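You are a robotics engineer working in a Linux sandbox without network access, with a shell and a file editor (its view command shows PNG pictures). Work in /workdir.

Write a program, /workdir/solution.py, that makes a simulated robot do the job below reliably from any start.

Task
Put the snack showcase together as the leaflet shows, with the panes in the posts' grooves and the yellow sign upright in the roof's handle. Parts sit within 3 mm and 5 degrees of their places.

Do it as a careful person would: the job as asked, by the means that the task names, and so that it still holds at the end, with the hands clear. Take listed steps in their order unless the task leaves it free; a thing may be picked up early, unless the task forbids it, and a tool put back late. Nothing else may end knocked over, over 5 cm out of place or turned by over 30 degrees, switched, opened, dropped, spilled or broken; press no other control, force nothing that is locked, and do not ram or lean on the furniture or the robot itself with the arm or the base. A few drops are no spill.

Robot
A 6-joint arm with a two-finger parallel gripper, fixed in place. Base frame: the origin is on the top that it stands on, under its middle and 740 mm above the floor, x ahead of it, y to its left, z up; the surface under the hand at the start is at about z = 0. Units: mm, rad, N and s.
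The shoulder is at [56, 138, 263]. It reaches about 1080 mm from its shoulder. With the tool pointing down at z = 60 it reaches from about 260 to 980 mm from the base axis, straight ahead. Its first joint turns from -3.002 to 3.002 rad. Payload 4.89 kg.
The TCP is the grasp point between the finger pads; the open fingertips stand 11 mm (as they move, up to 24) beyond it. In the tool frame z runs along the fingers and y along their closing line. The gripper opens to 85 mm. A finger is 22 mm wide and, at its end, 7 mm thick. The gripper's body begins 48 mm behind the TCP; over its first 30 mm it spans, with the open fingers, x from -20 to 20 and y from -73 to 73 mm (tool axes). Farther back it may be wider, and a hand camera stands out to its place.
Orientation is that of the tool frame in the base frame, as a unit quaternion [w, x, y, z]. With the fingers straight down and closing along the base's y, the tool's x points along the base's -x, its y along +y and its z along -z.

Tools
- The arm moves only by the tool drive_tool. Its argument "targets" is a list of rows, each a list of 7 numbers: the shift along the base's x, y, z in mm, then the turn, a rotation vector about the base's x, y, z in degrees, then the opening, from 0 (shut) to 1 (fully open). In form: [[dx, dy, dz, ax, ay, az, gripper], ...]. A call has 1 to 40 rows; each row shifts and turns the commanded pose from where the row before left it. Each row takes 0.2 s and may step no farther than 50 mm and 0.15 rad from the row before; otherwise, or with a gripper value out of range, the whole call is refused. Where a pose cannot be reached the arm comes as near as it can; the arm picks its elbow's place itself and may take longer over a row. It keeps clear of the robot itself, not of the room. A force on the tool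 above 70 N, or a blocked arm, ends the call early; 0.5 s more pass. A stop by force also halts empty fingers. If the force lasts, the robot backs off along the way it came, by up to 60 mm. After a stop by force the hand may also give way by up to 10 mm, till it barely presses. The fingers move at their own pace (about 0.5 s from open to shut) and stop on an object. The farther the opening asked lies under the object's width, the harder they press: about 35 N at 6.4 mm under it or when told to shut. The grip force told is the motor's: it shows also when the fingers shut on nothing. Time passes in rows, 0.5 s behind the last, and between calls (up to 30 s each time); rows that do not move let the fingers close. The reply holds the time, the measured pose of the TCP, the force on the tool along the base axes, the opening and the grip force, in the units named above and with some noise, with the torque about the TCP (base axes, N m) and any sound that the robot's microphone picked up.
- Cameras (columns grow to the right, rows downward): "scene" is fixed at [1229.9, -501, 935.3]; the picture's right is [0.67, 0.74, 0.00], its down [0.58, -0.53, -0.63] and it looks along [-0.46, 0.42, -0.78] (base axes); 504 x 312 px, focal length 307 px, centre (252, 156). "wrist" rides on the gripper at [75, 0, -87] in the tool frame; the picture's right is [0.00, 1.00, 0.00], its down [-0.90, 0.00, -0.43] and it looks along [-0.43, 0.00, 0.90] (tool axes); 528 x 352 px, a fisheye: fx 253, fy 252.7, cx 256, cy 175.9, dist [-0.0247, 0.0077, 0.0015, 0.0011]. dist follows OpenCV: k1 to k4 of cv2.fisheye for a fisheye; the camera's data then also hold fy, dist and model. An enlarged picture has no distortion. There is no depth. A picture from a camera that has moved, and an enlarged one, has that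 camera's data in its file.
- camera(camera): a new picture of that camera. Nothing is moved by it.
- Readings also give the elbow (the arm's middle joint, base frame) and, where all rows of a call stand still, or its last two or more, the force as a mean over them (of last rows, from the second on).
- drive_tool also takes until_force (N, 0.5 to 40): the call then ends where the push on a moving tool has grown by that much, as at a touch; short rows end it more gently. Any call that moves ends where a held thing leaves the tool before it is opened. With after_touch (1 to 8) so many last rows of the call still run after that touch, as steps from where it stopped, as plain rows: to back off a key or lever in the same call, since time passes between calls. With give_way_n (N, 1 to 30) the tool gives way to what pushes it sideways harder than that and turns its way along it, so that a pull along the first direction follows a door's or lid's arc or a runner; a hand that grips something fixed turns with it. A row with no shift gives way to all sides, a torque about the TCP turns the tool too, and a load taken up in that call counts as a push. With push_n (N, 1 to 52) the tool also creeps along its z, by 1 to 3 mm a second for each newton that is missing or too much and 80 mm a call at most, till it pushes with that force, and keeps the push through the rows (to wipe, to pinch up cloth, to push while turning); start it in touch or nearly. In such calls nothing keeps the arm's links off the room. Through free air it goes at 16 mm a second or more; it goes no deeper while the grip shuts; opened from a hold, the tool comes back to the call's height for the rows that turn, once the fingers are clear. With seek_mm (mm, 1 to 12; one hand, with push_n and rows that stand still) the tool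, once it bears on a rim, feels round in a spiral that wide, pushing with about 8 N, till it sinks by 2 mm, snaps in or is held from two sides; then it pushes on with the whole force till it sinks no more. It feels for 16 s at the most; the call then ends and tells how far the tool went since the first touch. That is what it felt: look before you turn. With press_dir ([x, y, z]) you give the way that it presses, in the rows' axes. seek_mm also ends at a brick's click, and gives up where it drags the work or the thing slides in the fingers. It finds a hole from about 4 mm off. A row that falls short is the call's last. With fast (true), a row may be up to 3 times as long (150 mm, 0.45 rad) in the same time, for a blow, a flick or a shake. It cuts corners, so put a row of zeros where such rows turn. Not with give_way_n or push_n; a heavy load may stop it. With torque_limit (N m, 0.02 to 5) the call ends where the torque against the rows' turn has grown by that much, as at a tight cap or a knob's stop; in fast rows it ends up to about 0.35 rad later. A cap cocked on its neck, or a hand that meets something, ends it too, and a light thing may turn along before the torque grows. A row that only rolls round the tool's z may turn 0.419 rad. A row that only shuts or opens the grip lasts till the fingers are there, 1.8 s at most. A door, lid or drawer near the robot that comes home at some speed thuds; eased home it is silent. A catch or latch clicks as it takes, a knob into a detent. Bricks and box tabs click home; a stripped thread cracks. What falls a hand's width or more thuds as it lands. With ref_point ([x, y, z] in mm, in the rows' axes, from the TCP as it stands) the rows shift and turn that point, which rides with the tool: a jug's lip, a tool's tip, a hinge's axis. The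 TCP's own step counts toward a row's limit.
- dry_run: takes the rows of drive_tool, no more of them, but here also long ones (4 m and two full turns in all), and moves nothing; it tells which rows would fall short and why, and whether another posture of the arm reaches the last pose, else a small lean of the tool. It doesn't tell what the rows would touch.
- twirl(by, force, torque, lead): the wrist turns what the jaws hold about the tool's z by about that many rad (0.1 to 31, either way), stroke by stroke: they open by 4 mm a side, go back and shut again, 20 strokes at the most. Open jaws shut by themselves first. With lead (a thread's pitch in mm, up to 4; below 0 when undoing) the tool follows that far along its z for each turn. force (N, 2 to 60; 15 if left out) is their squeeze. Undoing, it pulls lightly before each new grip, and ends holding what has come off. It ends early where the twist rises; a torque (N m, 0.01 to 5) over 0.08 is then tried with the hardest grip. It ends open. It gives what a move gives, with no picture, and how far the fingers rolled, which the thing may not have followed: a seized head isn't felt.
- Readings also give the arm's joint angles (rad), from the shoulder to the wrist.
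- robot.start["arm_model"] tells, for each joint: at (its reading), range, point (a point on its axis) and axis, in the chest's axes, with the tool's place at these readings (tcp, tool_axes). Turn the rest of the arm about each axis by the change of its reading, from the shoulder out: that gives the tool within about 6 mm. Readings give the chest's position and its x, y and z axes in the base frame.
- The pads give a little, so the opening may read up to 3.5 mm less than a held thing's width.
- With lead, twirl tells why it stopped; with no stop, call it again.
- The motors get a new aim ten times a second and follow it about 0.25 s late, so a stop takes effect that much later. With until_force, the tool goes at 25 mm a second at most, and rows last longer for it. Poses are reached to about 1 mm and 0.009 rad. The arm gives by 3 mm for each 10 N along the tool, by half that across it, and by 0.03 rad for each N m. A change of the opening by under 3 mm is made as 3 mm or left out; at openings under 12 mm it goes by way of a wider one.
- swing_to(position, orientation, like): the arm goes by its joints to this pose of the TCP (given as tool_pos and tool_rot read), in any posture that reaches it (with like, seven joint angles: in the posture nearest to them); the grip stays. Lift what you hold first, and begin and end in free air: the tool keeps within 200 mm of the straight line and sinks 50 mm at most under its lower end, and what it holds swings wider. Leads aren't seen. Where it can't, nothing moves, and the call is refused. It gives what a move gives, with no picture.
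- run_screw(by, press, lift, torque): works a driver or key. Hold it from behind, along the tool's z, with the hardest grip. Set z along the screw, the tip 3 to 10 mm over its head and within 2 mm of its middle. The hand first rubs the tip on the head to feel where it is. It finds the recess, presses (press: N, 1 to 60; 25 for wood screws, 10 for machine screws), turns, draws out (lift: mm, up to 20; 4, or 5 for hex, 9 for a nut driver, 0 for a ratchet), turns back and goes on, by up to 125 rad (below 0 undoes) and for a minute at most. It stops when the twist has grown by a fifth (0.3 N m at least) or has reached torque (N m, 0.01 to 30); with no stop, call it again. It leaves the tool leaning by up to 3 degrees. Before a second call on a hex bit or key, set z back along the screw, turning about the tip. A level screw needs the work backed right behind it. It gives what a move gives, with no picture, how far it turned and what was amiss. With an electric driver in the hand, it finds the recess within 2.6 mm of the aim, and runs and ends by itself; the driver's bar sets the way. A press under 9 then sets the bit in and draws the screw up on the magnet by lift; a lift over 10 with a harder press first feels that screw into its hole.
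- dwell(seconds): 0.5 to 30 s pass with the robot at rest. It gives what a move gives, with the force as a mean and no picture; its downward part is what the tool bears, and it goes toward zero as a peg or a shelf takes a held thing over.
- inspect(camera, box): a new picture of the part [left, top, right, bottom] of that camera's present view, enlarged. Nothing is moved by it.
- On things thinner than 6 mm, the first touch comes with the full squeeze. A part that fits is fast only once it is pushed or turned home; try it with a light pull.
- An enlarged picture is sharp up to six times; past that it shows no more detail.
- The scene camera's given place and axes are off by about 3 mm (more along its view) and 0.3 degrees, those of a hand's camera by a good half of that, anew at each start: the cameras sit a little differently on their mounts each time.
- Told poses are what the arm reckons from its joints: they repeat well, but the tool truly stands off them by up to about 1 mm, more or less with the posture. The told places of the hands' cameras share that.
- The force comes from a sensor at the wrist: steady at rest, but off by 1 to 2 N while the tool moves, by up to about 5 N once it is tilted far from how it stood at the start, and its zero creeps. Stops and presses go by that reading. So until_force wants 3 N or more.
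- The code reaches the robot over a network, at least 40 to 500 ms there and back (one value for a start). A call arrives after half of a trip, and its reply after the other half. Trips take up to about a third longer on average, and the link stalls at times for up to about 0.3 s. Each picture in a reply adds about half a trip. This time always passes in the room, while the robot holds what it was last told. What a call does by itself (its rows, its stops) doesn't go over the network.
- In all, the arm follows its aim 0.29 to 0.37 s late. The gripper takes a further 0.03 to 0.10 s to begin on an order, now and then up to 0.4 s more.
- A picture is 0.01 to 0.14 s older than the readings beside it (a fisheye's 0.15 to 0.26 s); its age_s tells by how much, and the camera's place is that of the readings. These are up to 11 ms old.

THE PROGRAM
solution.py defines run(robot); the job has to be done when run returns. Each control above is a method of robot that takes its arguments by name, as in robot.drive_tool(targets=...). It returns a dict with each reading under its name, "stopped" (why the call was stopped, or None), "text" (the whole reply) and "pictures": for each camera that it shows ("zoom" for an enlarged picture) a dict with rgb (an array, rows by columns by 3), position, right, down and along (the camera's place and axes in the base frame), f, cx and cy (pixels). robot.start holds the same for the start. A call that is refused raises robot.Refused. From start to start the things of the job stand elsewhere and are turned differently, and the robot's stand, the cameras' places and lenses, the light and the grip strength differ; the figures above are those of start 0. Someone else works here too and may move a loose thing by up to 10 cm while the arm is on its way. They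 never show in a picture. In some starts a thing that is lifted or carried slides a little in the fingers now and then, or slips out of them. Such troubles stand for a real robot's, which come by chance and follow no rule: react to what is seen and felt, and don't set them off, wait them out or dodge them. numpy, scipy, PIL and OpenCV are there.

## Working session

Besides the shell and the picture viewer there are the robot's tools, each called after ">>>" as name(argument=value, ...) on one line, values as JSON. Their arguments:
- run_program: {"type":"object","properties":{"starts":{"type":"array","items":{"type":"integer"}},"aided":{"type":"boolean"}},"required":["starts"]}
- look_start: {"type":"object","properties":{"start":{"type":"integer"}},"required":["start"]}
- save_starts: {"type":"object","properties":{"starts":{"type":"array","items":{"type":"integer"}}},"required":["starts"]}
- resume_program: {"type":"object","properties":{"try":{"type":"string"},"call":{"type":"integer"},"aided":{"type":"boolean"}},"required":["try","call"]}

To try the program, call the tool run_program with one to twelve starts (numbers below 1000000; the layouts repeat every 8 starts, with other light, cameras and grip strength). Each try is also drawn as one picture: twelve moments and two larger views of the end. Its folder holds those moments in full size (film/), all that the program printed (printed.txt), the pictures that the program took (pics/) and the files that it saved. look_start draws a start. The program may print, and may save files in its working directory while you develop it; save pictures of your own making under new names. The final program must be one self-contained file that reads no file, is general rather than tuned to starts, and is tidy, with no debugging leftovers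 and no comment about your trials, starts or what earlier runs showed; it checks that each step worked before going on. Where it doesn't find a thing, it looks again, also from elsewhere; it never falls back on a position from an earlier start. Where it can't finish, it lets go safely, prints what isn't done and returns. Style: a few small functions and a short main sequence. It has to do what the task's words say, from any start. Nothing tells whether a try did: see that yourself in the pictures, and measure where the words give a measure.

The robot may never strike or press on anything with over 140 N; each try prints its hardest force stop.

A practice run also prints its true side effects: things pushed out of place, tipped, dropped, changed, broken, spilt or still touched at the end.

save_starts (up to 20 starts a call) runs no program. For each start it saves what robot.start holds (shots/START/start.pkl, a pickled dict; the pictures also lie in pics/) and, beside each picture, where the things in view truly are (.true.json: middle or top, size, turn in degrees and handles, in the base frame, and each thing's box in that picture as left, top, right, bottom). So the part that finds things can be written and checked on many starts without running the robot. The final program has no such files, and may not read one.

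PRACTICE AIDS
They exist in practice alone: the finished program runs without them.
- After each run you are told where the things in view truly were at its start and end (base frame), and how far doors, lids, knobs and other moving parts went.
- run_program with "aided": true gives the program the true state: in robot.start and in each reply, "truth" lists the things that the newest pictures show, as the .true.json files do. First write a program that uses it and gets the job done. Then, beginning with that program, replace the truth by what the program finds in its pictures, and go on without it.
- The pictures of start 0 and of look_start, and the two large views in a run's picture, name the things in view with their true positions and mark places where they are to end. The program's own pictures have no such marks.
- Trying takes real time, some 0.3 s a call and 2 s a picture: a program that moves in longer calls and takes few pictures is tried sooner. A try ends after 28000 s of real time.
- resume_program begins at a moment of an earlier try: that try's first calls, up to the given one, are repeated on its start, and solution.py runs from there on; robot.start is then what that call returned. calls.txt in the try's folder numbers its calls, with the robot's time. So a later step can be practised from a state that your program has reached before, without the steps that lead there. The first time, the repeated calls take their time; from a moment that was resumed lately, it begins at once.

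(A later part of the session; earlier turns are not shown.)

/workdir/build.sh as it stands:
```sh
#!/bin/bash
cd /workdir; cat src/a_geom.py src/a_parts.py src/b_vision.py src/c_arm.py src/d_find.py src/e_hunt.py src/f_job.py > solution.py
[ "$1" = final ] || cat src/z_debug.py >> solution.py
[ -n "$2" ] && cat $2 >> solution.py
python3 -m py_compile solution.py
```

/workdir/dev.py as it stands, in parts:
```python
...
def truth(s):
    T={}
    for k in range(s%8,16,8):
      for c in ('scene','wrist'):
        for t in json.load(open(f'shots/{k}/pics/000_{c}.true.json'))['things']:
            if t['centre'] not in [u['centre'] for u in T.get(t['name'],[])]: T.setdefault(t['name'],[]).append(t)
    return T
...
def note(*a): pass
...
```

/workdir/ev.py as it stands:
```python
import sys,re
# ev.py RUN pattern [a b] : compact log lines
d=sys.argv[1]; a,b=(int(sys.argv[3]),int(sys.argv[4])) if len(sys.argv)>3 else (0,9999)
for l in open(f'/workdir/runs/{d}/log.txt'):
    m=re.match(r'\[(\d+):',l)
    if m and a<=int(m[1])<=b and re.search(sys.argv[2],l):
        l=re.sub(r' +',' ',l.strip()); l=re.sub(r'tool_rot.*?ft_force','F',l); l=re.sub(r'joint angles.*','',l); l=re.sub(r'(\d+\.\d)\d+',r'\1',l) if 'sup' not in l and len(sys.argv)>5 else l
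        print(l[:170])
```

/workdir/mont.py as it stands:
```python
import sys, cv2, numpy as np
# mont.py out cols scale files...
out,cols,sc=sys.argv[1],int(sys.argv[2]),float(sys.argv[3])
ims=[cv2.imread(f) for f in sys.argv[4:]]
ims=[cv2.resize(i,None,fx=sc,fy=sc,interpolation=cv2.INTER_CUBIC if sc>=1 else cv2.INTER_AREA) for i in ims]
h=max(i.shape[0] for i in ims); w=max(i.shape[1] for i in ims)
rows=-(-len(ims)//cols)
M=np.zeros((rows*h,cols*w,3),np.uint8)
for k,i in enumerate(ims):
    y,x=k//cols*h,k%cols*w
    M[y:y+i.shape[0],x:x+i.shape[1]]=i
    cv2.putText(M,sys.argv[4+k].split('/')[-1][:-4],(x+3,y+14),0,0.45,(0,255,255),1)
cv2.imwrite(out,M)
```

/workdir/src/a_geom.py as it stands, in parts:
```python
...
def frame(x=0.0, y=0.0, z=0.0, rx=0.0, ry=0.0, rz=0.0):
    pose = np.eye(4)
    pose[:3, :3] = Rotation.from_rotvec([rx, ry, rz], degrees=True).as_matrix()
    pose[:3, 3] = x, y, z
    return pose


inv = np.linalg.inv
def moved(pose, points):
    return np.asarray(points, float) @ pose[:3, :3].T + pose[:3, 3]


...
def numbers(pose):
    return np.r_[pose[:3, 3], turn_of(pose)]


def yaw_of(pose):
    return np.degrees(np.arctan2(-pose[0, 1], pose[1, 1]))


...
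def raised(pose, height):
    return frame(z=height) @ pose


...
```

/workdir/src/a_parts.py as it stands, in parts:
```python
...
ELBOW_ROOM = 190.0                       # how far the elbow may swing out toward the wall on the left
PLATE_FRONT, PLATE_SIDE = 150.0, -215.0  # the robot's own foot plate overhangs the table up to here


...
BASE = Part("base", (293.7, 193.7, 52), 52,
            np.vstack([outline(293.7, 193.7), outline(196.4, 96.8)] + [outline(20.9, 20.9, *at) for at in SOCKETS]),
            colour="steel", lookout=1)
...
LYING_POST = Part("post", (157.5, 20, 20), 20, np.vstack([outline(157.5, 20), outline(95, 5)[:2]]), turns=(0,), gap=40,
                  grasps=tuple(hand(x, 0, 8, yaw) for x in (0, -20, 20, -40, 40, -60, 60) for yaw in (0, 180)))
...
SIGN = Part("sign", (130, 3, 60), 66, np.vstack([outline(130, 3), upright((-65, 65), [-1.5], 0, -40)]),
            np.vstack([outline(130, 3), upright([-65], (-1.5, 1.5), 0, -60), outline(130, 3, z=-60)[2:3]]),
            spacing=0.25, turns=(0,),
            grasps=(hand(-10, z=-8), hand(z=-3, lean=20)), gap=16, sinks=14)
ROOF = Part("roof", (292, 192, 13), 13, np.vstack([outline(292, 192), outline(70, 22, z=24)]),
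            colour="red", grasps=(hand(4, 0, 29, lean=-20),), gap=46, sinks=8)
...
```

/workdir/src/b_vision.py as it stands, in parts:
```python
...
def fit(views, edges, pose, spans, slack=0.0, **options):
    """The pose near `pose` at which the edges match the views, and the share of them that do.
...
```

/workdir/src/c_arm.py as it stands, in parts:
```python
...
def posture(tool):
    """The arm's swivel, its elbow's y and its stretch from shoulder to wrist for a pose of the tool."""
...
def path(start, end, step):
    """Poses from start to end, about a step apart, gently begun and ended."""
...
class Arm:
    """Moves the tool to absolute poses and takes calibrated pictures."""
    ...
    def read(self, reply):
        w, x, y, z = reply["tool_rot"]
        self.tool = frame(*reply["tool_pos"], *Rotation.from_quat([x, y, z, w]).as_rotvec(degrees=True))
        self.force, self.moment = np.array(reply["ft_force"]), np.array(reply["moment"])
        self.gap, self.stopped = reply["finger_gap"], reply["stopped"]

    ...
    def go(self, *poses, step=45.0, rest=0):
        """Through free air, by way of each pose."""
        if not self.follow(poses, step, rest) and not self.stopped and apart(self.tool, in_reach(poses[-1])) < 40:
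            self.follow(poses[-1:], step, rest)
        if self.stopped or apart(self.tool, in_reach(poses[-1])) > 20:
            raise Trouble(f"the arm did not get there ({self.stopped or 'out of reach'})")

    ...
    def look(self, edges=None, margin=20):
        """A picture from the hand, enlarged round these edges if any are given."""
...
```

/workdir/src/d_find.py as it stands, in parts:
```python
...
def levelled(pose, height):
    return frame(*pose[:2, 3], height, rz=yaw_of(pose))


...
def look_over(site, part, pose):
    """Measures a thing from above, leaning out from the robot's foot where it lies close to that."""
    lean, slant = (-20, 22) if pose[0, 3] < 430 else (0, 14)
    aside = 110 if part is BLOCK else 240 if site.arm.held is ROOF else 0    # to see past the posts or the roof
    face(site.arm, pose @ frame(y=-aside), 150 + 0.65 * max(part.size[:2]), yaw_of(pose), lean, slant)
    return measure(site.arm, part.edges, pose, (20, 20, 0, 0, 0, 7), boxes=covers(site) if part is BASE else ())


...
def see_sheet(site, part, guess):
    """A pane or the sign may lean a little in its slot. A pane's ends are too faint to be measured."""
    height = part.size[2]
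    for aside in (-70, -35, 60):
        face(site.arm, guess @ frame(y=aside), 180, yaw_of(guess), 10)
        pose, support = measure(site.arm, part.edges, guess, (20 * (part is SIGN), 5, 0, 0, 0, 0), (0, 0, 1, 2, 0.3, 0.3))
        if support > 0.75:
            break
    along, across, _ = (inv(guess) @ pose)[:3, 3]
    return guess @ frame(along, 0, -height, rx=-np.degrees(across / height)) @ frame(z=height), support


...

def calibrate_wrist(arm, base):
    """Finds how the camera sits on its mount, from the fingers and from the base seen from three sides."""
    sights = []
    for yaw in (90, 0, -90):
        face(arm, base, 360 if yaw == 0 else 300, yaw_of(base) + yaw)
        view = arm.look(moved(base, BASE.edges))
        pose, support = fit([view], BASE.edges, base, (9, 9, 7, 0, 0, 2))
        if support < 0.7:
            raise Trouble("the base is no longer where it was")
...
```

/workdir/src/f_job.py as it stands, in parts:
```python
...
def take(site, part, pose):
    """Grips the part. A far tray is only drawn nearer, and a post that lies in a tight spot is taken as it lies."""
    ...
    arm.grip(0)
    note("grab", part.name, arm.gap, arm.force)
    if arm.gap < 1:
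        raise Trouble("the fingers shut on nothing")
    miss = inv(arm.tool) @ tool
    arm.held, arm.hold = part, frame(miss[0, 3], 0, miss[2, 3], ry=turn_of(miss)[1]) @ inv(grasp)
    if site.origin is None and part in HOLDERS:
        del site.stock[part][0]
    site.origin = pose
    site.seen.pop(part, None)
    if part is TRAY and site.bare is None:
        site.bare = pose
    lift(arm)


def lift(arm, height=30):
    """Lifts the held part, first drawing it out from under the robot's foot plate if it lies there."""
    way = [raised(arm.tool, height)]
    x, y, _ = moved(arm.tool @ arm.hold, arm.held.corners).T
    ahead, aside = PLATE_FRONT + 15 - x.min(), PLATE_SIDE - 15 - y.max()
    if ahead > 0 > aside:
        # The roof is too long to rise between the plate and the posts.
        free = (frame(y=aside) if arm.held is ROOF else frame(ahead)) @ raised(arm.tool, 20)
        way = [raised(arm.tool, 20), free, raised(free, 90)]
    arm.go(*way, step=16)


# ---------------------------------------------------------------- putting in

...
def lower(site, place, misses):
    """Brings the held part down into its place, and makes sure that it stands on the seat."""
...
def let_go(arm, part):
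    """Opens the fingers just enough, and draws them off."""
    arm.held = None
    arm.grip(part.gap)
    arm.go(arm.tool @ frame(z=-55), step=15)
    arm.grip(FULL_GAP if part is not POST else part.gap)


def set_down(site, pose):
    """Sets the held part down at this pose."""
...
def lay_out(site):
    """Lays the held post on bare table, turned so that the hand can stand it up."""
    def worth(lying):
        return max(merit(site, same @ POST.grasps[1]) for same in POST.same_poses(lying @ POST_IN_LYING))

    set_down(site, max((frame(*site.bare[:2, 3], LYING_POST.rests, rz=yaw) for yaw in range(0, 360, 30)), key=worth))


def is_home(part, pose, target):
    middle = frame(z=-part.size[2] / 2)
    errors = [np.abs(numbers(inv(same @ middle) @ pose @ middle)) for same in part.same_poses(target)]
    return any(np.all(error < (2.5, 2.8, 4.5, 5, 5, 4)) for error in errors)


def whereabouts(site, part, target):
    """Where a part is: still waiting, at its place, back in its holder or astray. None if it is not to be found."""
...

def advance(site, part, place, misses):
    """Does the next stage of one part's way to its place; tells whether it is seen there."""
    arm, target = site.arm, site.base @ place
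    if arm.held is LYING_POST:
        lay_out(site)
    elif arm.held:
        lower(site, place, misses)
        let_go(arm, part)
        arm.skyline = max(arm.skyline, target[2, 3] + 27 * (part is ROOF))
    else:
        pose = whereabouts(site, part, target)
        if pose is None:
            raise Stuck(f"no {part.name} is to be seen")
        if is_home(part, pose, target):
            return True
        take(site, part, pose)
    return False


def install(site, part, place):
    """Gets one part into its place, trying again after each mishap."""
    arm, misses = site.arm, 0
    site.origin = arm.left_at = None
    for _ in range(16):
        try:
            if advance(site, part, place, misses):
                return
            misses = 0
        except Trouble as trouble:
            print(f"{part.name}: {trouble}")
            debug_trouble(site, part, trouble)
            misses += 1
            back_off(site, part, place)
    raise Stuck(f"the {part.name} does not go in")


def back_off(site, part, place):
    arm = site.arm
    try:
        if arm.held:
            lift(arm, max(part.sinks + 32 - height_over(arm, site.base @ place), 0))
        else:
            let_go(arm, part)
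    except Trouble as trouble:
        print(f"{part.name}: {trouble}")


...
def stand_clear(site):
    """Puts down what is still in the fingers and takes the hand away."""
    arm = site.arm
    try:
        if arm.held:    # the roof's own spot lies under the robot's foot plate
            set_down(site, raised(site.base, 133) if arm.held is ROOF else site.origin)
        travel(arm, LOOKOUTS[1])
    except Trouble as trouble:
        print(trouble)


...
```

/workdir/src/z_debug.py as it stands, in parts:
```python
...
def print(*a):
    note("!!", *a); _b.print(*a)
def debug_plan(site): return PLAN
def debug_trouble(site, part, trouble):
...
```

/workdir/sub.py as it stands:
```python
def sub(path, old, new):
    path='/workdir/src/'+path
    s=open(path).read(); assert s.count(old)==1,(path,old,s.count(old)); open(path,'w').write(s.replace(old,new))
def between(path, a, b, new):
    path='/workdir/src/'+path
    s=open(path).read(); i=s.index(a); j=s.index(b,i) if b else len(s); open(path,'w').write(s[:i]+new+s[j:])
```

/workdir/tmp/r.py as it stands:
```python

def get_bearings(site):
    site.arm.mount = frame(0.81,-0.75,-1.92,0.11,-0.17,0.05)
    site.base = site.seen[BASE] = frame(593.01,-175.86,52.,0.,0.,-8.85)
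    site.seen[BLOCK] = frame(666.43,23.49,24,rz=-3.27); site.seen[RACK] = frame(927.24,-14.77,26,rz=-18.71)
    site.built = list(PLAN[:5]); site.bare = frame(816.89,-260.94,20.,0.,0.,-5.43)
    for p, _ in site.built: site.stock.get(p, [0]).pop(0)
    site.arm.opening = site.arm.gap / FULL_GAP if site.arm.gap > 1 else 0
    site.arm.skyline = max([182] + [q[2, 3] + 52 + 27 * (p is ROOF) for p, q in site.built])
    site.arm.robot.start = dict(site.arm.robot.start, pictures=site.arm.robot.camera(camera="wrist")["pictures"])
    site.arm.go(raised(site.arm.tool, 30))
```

```bash
cd /workdir && cat > tmp/t_roof.py <<'EOF'
exec(open('dev.py').read())
edge=[-290,-346,-342,-281,-389,-332,-390,-330]
ims=[]
for s in range(8):
    T=truth(s); r=T['showcase roof'][0]; b=T['showcase base'][0]
    print(s,{k:v for k,v in r.items() if k in('centre','yaw','turn','size')},{k:v for k,v in b.items() if k in('centre','yaw','turn')}, T['post block'][0]['centre'], edge[s])
print(r)
EOF
python3 tmp/t_roof.py; ls runs/025_start58/film; python3 mont.py tmp/m.png 3 1.2 shots/1/pics/000_scene.png shots/2/pics/000_scene.png shots/3/pics/000_scene.png shots/5/pics/000_scene.png shots/6/pics/000_scene.png shots/7/pics/000_scene.png
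```

```text
0 {'centre': [271.0, -141.0, 20.0], 'size': [292.0, 192.0, 40.0], 'yaw': -6.0} {'centre': [602.0, -119.0, 29.0], 'yaw': -2.0} [696.0, 32.0, 12.0] -290
1 {'centre': [261.0, -189.0, 20.0], 'size': [292.0, 192.0, 40.0], 'yaw': 2.0} {'centre': [599.0, -116.0, 29.0], 'yaw': 2.0} [565.0, 51.0, 12.0] -346
2 {'centre': [271.0, -184.0, 20.0], 'size': [292.0, 192.0, 40.0], 'yaw': 2.0} {'centre': [600.0, -129.0, 29.0], 'yaw': 9.0} [631.0, 47.0, 12.0] -342
3 {'centre': [254.0, -162.0, 20.0], 'size': [292.0, 192.0, 40.0], 'yaw': 0.0} {'centre': [613.0, -68.0, 29.0], 'yaw': 0.0} [668.0, 93.0, 12.0] -281
4 {'centre': [254.0, -238.0, 20.0], 'size': [292.0, 192.0, 40.0], 'yaw': 6.0} {'centre': [592.0, -176.0, 29.0], 'yaw': -9.0} [666.0, 23.0, 12.0] -389
5 {'centre': [243.0, -205.0, 20.0], 'size': [292.0, 192.0, 40.0], 'yaw': 4.0} {'centre': [605.0, -151.0, 29.0], 'yaw': 4.0} [538.0, 24.0, 12.0] -332
6 {'centre': [283.0, -220.0, 20.0], 'size': [292.0, 192.0, 40.0], 'yaw': 0.0} {'centre': [604.0, -165.0, 29.0], 'yaw': 4.0} [535.0, -5.0, 12.0] -390
7 {'centre': [266.0, -212.0, 20.0], 'size': [292.0, 192.0, 40.0], 'yaw': 1.0} {'centre': [596.0, -165.0, 29.0], 'yaw': -9.0} [611.0, 32.0, 12.0] -330
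{'name': 'showcase roof', 'centre': [266.0, -212.0, 20.0], 'size': [292.0, 192.0, 40.0], 'yaw': 1.0, 'tilt': 0, 'foot_top_z': [0.0, 40.0], 'box': [153, 75, 220, 129]}
00_0s.png
01_29s.png
02_73s.png
03_99s.png
04_127s.png
05_180s.png
06_229s.png
07_318s.png
08_396s.png
09_494s.png
10_683s.png
11_751s.png
```

View /workdir/tmp/m.png

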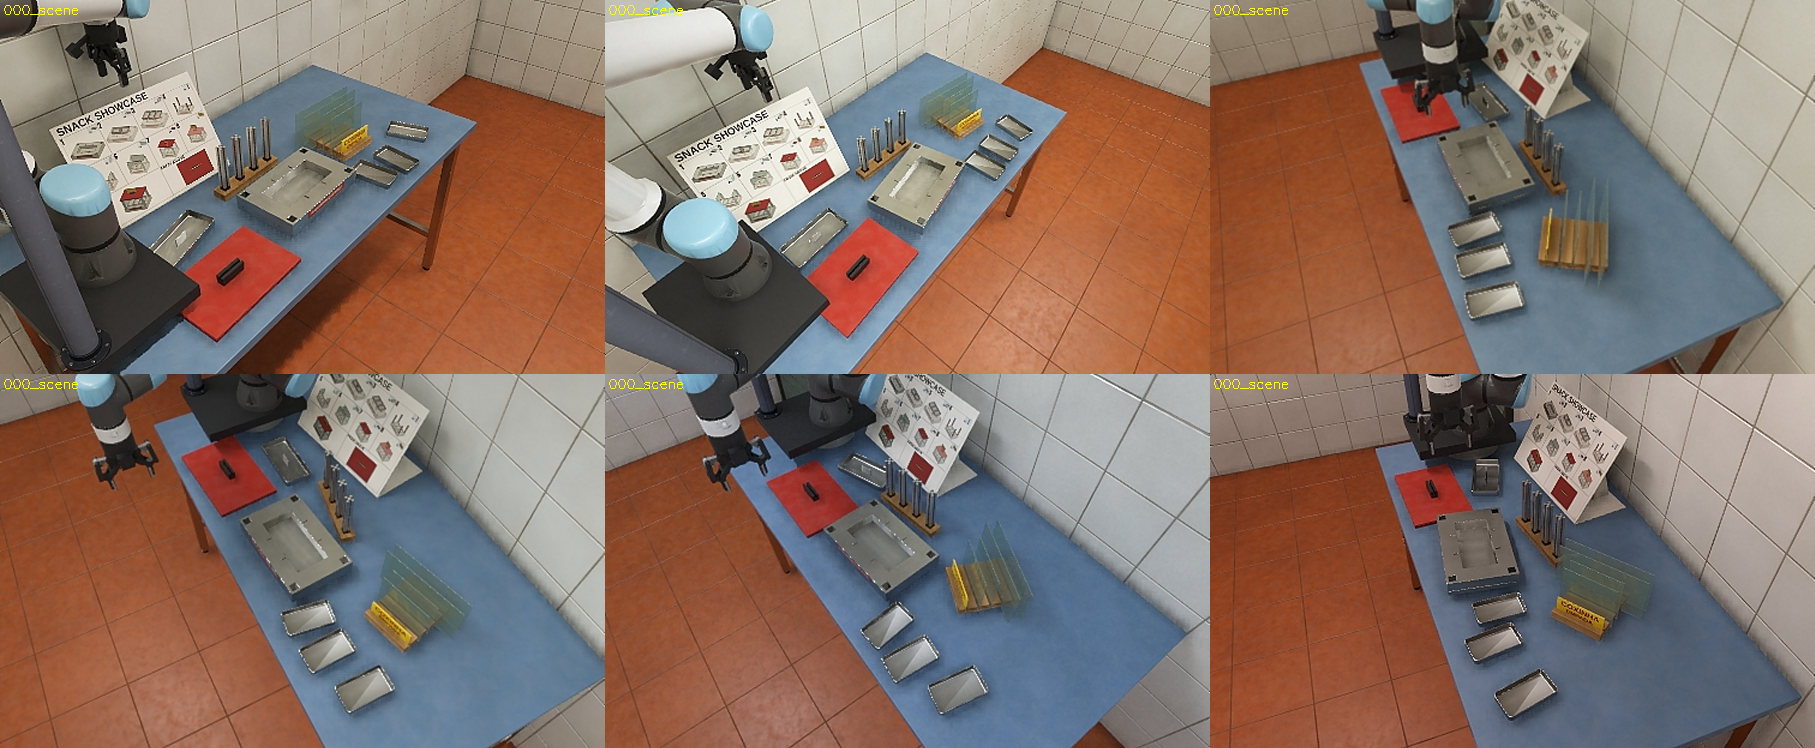

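```bash
cd /workdir && cat > tmp/t_roof.py <<'EOF'
exec(open('dev.py').read())
for s in range(8):
    T=truth(s); r=T['showcase roof'][0]; b=T['showcase base'][0]
    base=frame(*b['centre'][:2],52,rz=b['yaw']); roof=frame(*r['centre'][:2],13,rz=r['yaw']); g=ROOF.grasps[0]
    radius=np.hypot(*ROOF.size[:2])/2
    x=moved(base,BASE.corners)[:,0].min()-radius-12; y=-np.sqrt((PLATE_FRONT+radius)**2-x*x)
    for sg in (-1,1):
        way=[raised(roof,20),frame(x,y,33,rz=r['yaw']),frame(x,y,33,rz=90*sg),frame(x+35,y,33,rz=90*sg),frame(x+35,y,240,rz=90*sg)]
        P=[np.array(posture(p@g)) for a,c in zip(way,way[1:]) for p in [frame(*(numbers(a)*(1-k)+numbers(c)*k)) for k in np.linspace(0,1,9)]]
        P=np.array(P); print(s,sg,round(x),round(y),'swivel',P[:,0].min().round(),P[:,0].max().round(),'elbow',P[:,1].max().round(),'stretch',P[:,2].min().round(), 'first',np.array(posture(roof@g)))
EOF
python3 tmp/t_roof.py
```

```text
0 -1 265 -188 swivel -76.0 -51.0 elbow 160.0 stretch 214.0 first [-50.51  87.76 210.46]
0 1 265 -188 swivel -62.0 -51.0 elbow 271.0 stretch 90.0 first [-50.51  87.76 210.46]
1 -1 262 -192 swivel -77.0 -56.0 elbow 158.0 stretch 222.0 first [-55.9   77.36 218.59]
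1 1 262 -192 swivel -63.0 -53.0 elbow 273.0 stretch 89.0 first [-55.9   77.36 218.59]
2 -1 253 -203 swivel -79.0 -54.0 elbow 151.0 stretch 223.0 first [-53.91  81.28 225.17]
2 1 253 -203 swivel -68.0 -54.0 elbow 277.0 stretch 87.0 first [-53.91  81.28 225.17]
3 -1 279 -165 swivel -73.0 -51.0 elbow 173.0 stretch 203.0 first [-54.4   80.33 199.19]
3 1 279 -165 swivel -55.0 -47.0 elbow 261.0 stretch 95.0 first [-54.4   80.33 199.19]
4 -1 245 -213 swivel -81.0 -60.0 elbow 144.0 stretch 217.0 first [-60.97  66.96 238.06]
4 1 245 -213 swivel -71.0 -59.0 elbow 280.0 stretch 85.0 first [-60.97  66.96 238.06]
5 -1 265 -188 swivel -76.0 -55.0 elbow 160.0 stretch 213.0 first [-60.01  68.99 209.48]
5 1 265 -188 swivel -62.0 -52.0 elbow 272.0 stretch 90.0 first [-60.01  68.99 209.48]
6 -1 264 -189 swivel -77.0 -56.0 elbow 160.0 stretch 227.0 first [-56.03  77.1  258.88]
6 1 264 -189 swivel -63.0 -53.0 elbow 272.0 stretch 90.0 first [-56.03  77.1  258.88]
7 -1 249 -208 swivel -80.0 -58.0 elbow 148.0 stretch 224.0 first [-57.53  74.08 237.83]
7 1 249 -208 swivel -69.0 -57.0 elbow 279.0 stretch 86.0 first [-57.53  74.08 237.83]
```

```bash
cd /workdir && cat runs/025_start*/log.txt | grep ' hold ' | awk '$NF<0.88' | sed 's/  */ /g' | head -30; cat > tmp/p1.py <<'EOF'
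import sys; sys.path.insert(0,'/workdir')
from sub import *
sub('d_find.py','(20 * (part is SIGN), 5, 0, 0, 0, 0)','(20 * (part is SIGN), 9, 0, 0, 0, 0)')
sub('d_find.py','''def calibrate_wrist(''','''def follow_base(site):
    """Measures the base anew; the earlier, finer measurement stays unless the base has been pushed."""
    pose, support = look_over(site, BASE, site.base)
    pose = levelled(pose, BASE.rests)
    note("follow", numbers(inv(site.base) @ pose), support)
    if support > 0.7 and np.abs(moved(pose, BASE.corners) - moved(site.base, BASE.corners)).max() > 1.3:
        site.base = site.seen[BASE] = pose


def calibrate_wrist(''')
sub('a_parts.py','''PLATE_FRONT, PLATE_SIDE = 150.0, -215.0  # the robot's own foot plate overhangs the table up to here''',
'''PLATE_FRONT, PLATE_SIDE = 150.0, -215.0  # the robot's own foot plate overhangs the table up to here
PLATE_TOP = 100.0''')
between('f_job.py','def lift(arm','# ---------------------------------------------------------------- putting in','''def way_out(site):
    """Poses on the table that lead the held part out from under the robot's foot plate, if it is there."""
    part, pose = site.arm.held, site.arm.tool @ site.arm.hold
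    x, y, z = moved(pose, part.corners).T
    if x.min() > PLATE_FRONT + 15 or y.max() < PLATE_SIDE - 15 or z.min() > PLATE_TOP:
        return []
    pose = raised(pose, -z.min())
    if part is not ROOF:
        return [pose, frame(PLATE_FRONT + 20 - x.min()) @ pose]
    # The roof is too long to rise between the plate and the posts, so it is turned across.
    radius = np.hypot(*ROOF.size[:2]) / 2
    x = moved(site.base, BASE.corners)[:, 0].min() - radius - 12
    y = -np.sqrt(max((PLATE_FRONT + radius) ** 2 - x ** 2, 0))
    return [pose, frame(x, y, ROOF.rests, rz=yaw_of(pose)), frame(x, y, ROOF.rests, rz=-90),
            frame(PLATE_FRONT + 40 + ROOF.size[1] / 2, y, ROOF.rests, rz=-90)]


def lift(site, height=30):
    """Lifts the held part, first bringing it out to where it can rise."""
    arm, way = site.arm, way_out(site)
    if way:
        site.origin, height = way[-1], 90
        arm.go(*[raised(pose, 20) @ inv(arm.hold) for pose in way], step=16)
    arm.go(raised(arm.tool, height), step=16)


''')
sub('f_job.py','    lift(arm)\n','    lift(site)\n')
sub('f_job.py','lift(arm, max(','lift(site, max(')
sub('f_job.py','''        if arm.held:    # the roof's own spot lies under the robot's foot plate
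            set_down(site, raised(site.base, 133) if arm.held is ROOF else site.origin)
''','''        if arm.held:
            set_down(site, site.origin)
''')
between('f_job.py','def advance(','def install(','''def advance(site, part, place, misses):
    """Does the next stage of one part's way to its place; tells whether it is seen there."""
    arm = site.arm
    if arm.held is LYING_POST:
        lay_out(site)
    elif arm.held:
        lower(site, place, misses)
        let_go(arm, part)
        arm.skyline = max(arm.skyline, (site.base @ place)[2, 3] + 27 * (part is ROOF))
    else:
        # A falling part can push the base, and the roof hides it once it is in the fingers.
        if arm.left_at is not None or part is ROOF and site.origin is None:
            follow_base(site)
        pose = whereabouts(site, part, site.base @ place)
        if pose is None:
            raise (Stuck if misses >= 2 else Trouble)(f"no {part.name} is to be seen")
        if is_home(part, pose, site.base @ place):
            return True
        take(site, part, pose)
    return False


''')
sub('f_job.py','    site.origin = pose\n','    site.origin, arm.left_at = pose, None\n')
EOF
python3 tmp/p1.py && ./build.sh dev
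```

```text
[89:144] hold tray [-0.22 0.02 -0.06 -0.01 0.71 0.04] 0.83
[131:228] hold tray [-2.39 0.08 -0.05 0.1 -0.46 0.69] 0.41
[131:228] hold tray [ 0.93 0.19 6.84 -0.71 -0.7 0.41] 0.77
[131:228] hold tray [ 0.94 0.2 6.81 -0.72 -0.69 0.41] 0.77
[141:238] hold tray [-2.88 0.05 -0.05 0.11 -0.17 0.68] 0.43
[141:238] hold tray [ 0.74 0.14 6.42 -0.52 0.09 0.42] 0.8
[63:105] hold tray [ 0.6 0.21 0.04 0.02 1.89 -0.19] 0.63
[89:145] hold tray [ 1.69 0.11 -0.06 -0.18 0.67 -0.06] 0.6
[89:145] hold tray [ 0.7 -0.02 2.07 0.57 0.73 -0.14] 0.87
[127:222] hold tray [-2.55 0.11 0.07 0.32 -0.32 0.72] 0.33
[140:266] hold tray [-0.99 -0.12 -0.03 -0.02 -0.08 -0.13] 0.81
[232:412] hold post [-1.76 0.06 -0.39 -0.06 -0.21 0.08] 0.85
```

```bash
cd /workdir && cat > tmp/p2.py <<'EOF'
import sys; sys.path.insert(0,'/workdir')
from sub import *
between('f_job.py','    view = arm.look(moved(arm.tool, edges), 30)','def height_over','''    view, best, shift = arm.look(moved(arm.tool, edges), 30), 0.64, np.eye(4)
    for slide, spans in ((0, (2, 0, 0, 0, 1, 0)), (9, (6, 0, 12, 0, 2, 0)), (16, (12, 0, 22, 0, 10, 0))):
        pose, support = fit([view], edges, arm.tool @ frame(z=slide), spans, np.array((0, 0.3, 0.3, 0.7, 0, 0.5)),
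                            spacing=part.spacing)
        note("hold", part.name, numbers(inv(arm.tool) @ pose), support)
        if support - 0.008 * slide > best:    # a long slide needs better backing
            best, shift = support - 0.008 * slide, inv(arm.tool) @ pose
        if best > 0.8:
            break
    arm.hold = shift @ arm.hold


''')
EOF
python3 tmp/p2.py; python3 ev.py 025_start53 'see long pane|grasp roof' ; python3 ev.py 025_start56 'see long pane|grasp roof'; python3 ev.py 025_start59 'see long pane|grasp roof'; cat runs/025_start59/calls.txt | sed -n 325,335p
```

```text
[313:500] see long pane [-0. 4.68 -0.09 -2.11 0. -0. ] 1.0
[338:548] see long pane [-0. 0.67 -0. -0.3 0. -0. ] 1.0
[342:554] see long pane [-0. 4.48 -0.08 -2.02 0. 0. ] 0.98
[363:597] see long pane [ 0. 0.36 -0. -0.16 -0. -0. ] 1.0
[367:603] grasp roof [ 242.78 -204.39 13. 0. 0. 4.29] [ 4. 0. 29. -0. -160. -0.]
[343:644] see long pane [-0. 4.25 -0.07 -1.92 -0. -0. ] 1.0
[361:688] see long pane [-0. -0.14 -0. 0.06 0. -0. ] 1.0
[365:695] see long pane [-0. 5.5 -0.12 -2.48 -0. 0. ] 1.0
[390:751] see long pane [ 0. -0.36 -0. 0.16 -0. -0. ] 0.95
[394:758] grasp roof [ 272.07 -140.8 13. 0. 0. -6.51] [ 4. 0. 29. -0. -160. -0.]
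[286:583] see long pane [-0. 4.71 -0.09 -2.13 -0. 0. ] 1.0
[309:639] see long pane [-0. 0.14 -0. -0.06 -0. 0. ] 0.98
[313:646] see long pane [-0. 4.36 -0.07 -1.97 -0. -0. ] 1.0
[335:700] see long pane [ 0. 0.48 -0. -0.22 0. 0. ] 0.98
[339:709] grasp roof [ 253.47 -162.87 13. 0. 0. 0.19] [ 4. 0. 29. -0. -160. -0.]
325 673.2 s drive_tool
326 675.0 s drive_tool
327 677.6 s drive_tool
328 680.7 s drive_tool
329 685.2 s drive_tool
330 692.0 s drive_tool
331 693.7 s drive_tool
332 695.8 s drive_tool
333 698.0 s drive_tool
334 700.3 s drive_tool
335 700.7 s inspect
```

```bash
cd /workdir && sed -i 's/^def debug_plan(site): return PLAN$/def debug_plan(site): return PLAN[len(site.built):]/' src/z_debug.py && python3 res.py 025_start59 12 && cat >> tmp/r.py <<'EOF'
_go = Arm.go
def _go2(self, *poses, **k):
    if self.held is ROOF and len(poses) == 4:
        for p in poses:
            _go(self, p, **k); self.robot.camera(camera="scene"); note("turn", numbers(self.tool)[:3], self.force, self.moment)
    else: _go(self, *poses, **k)
Arm.go = _go2
EOF
./build.sh dev tmp/r.py
```

```text
(no output)
```

>>> resume_program(try="025_start59", call=335)

```text
start 59: the program ran to its end; ended at 826 s after 67 calls; force stops 0; side effects: none; picture: runs/026_start59/film.png
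truly, at the start (base frame, mm): showcase base middle [613.0, -68.0, 29.0], turned 0.0 degrees; water pan middle [319.0, 50.0, 14.0], turned 6.0 degrees; snack tray middle [816.0, -170.0, 10.0], turned 1.0 degrees; snack tray middle [916.0, -184.0, 10.0], turned -4.0 degrees; snack tray middle [1031.0, -201.0, 10.0], turned -8.0 degrees; corner post middle [578.0, 91.0, 84.0], turned 1.0 degrees; corner post middle [638.0, 93.0, 84.0], turned 1.0 degrees; corner post middle [698.0, 94.0, 84.0], turned 1.0 degrees; corner post middle [758.0, 95.0, 84.0], turned 1.0 degrees; short pane middle [943.0, 21.0, 70.0], turned -31.0 degrees; short pane middle [959.0, 49.0, 70.0], turned -31.0 degrees; long pane middle [976.0, 78.0, 70.0], turned -31.0 degrees; long pane middle [993.0, 106.0, 70.0], turned -31.0 degrees; showcase roof middle [254.0, -162.0, 20.0], turned 0.0 degrees; snack sign middle [925.0, -9.0, 36.0], turned -31.0 degrees
truly, at the end (base frame, mm): showcase base middle [613.0, -68.0, 29.0], turned 0.0 degrees; snack tray middle [612.0, -68.0, 62.0], turned 0.0 degrees; snack tray middle [533.0, -68.0, 62.0], turned 0.0 degrees; snack tray middle [691.0, -69.0, 62.0], turned -179.0 degrees; corner post middle [743.0, 11.0, 102.0], turned 0.0 degrees; corner post middle [482.0, -148.0, 102.0], turned 0.0 degrees; corner post middle [742.0, -148.0, 102.0], turned 0.0 degrees; short pane middle [742.0, -69.0, 116.0], turned 90.0 degrees; long pane middle [613.0, 12.0, 116.0], turned 0.0 degrees; long pane middle [612.0, -148.0, 116.0], turned 0.0 degrees; showcase roof middle [612.0, -69.0, 192.0], turned 0.0 degrees; snack sign middle [612.0, -69.0, 228.0], turned 0.0 degrees
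the showcase is together
```

```bash
cd /workdir && python3 ev.py 026_start59 'turn|follow|roof|sign|!!|short'; python3 mont.py tmp/m.png 2 1.3 $(ls runs/026_start59/pics/*scene.png | tail -4)
```

```text
[4:705] follow [0.02 0.22 0. 0. 0. 0.02] 1.0
[8:713] grasp roof [ 253.36 -162.7 13. 0. 0. 0.19] [ 4. 0. 29. -0. -160. -0.]
[14:724] grab roof 22.0 [ 0.4 0.6 -0.3]
[16:726] turn [ 257.9 -162.5 61.8] [ 0.2 0.1 -4.7] [-0.03 0.03 0.02]
[18:728] turn [ 281.7 -167.4 61.3] [ 0.4 0.3 -4.3] [-0.06 0.03 0.04]
[20:734] turn [ 278.6 -172.3 61.6] [ 0.3 0.2 -3.7] [-0.06 0.07 0.03]
[22:736] turn [ 285.6 -171. 62.1] [ 0. -0.2 -3.9] [0. 0.02 0.03]
[25:744] hold roof [-0.29 0.12 -0.35 0.1 0.24 0.06] 0.96
[32:758] lower roof True [-0.51 -0.61 -0.16 0.03 0.24 -0.27] [ 0.3 0.8 -3.3] [-0.13 0.21 0.05]
[41:772] see roof [-0.96 -1.57 0.77 -0.17 0.12 -0.18] 0.82
[45:780] see sign [-0.58 0.43 -0. -0.41 -0. 0. ] 1.0
[45:780] grasp sign [924.26 -9.11 66. -0.4 0.11 -30.54] [-10. 0. -8. 0. 180. 0.]
[53:797] grab sign 2.8 [ 0. 0.9 -0.3]
[56:804] hold sign [-0.43 -0.04 -0.06 0.01 0.13 -0.01] 1.0
[61:815] lower sign True [ 0.28 -0.27 0.13 0.33 0.15 -0.32] [0.3 0. 0.8] [-0.08 0. 0.03]
[66:822] see sign [-0.99 -0.73 -0. 0.69 -0. -0. ] 0.99
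[66:822] !! the showcase is together
```

View /workdir/tmp/m.png

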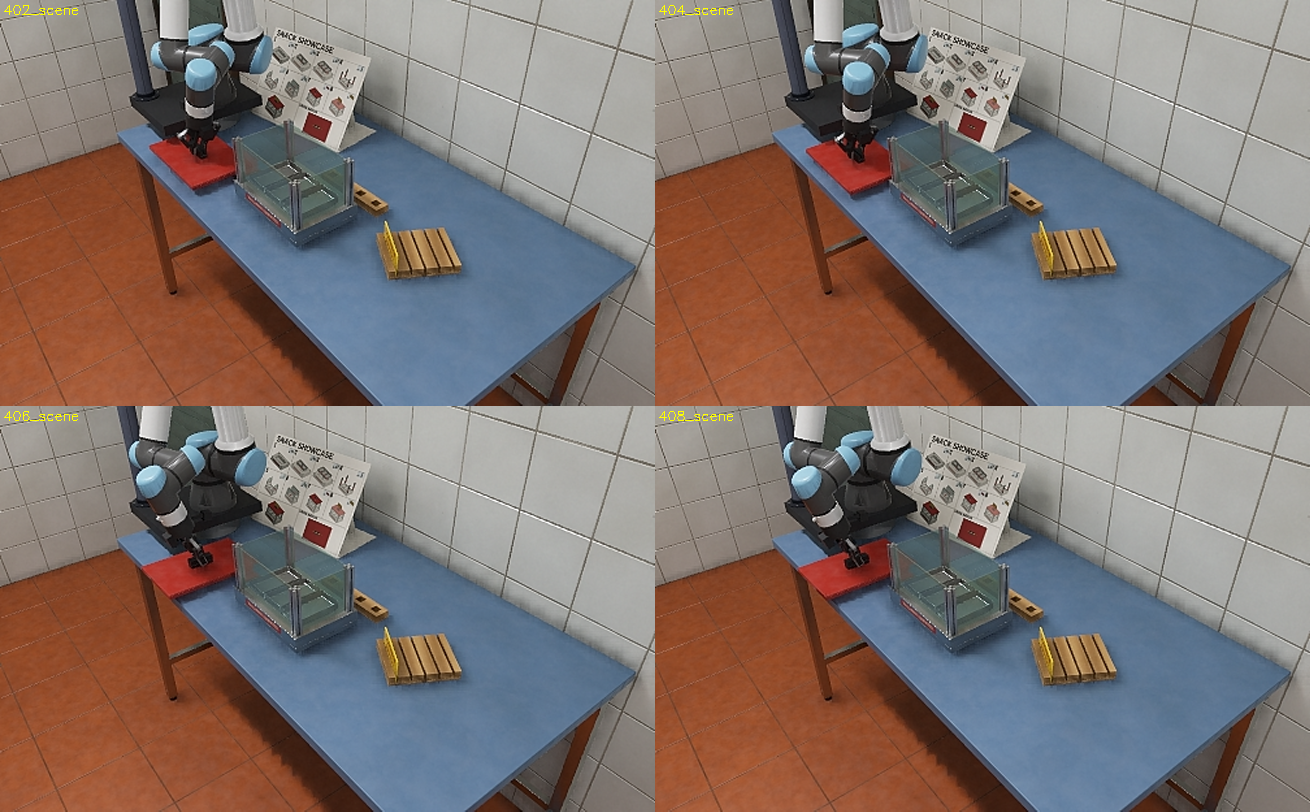

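```bash
cd /workdir && ./build.sh dev && cp solution.py tmp/sol_027.py
```

```text
(no output)
```

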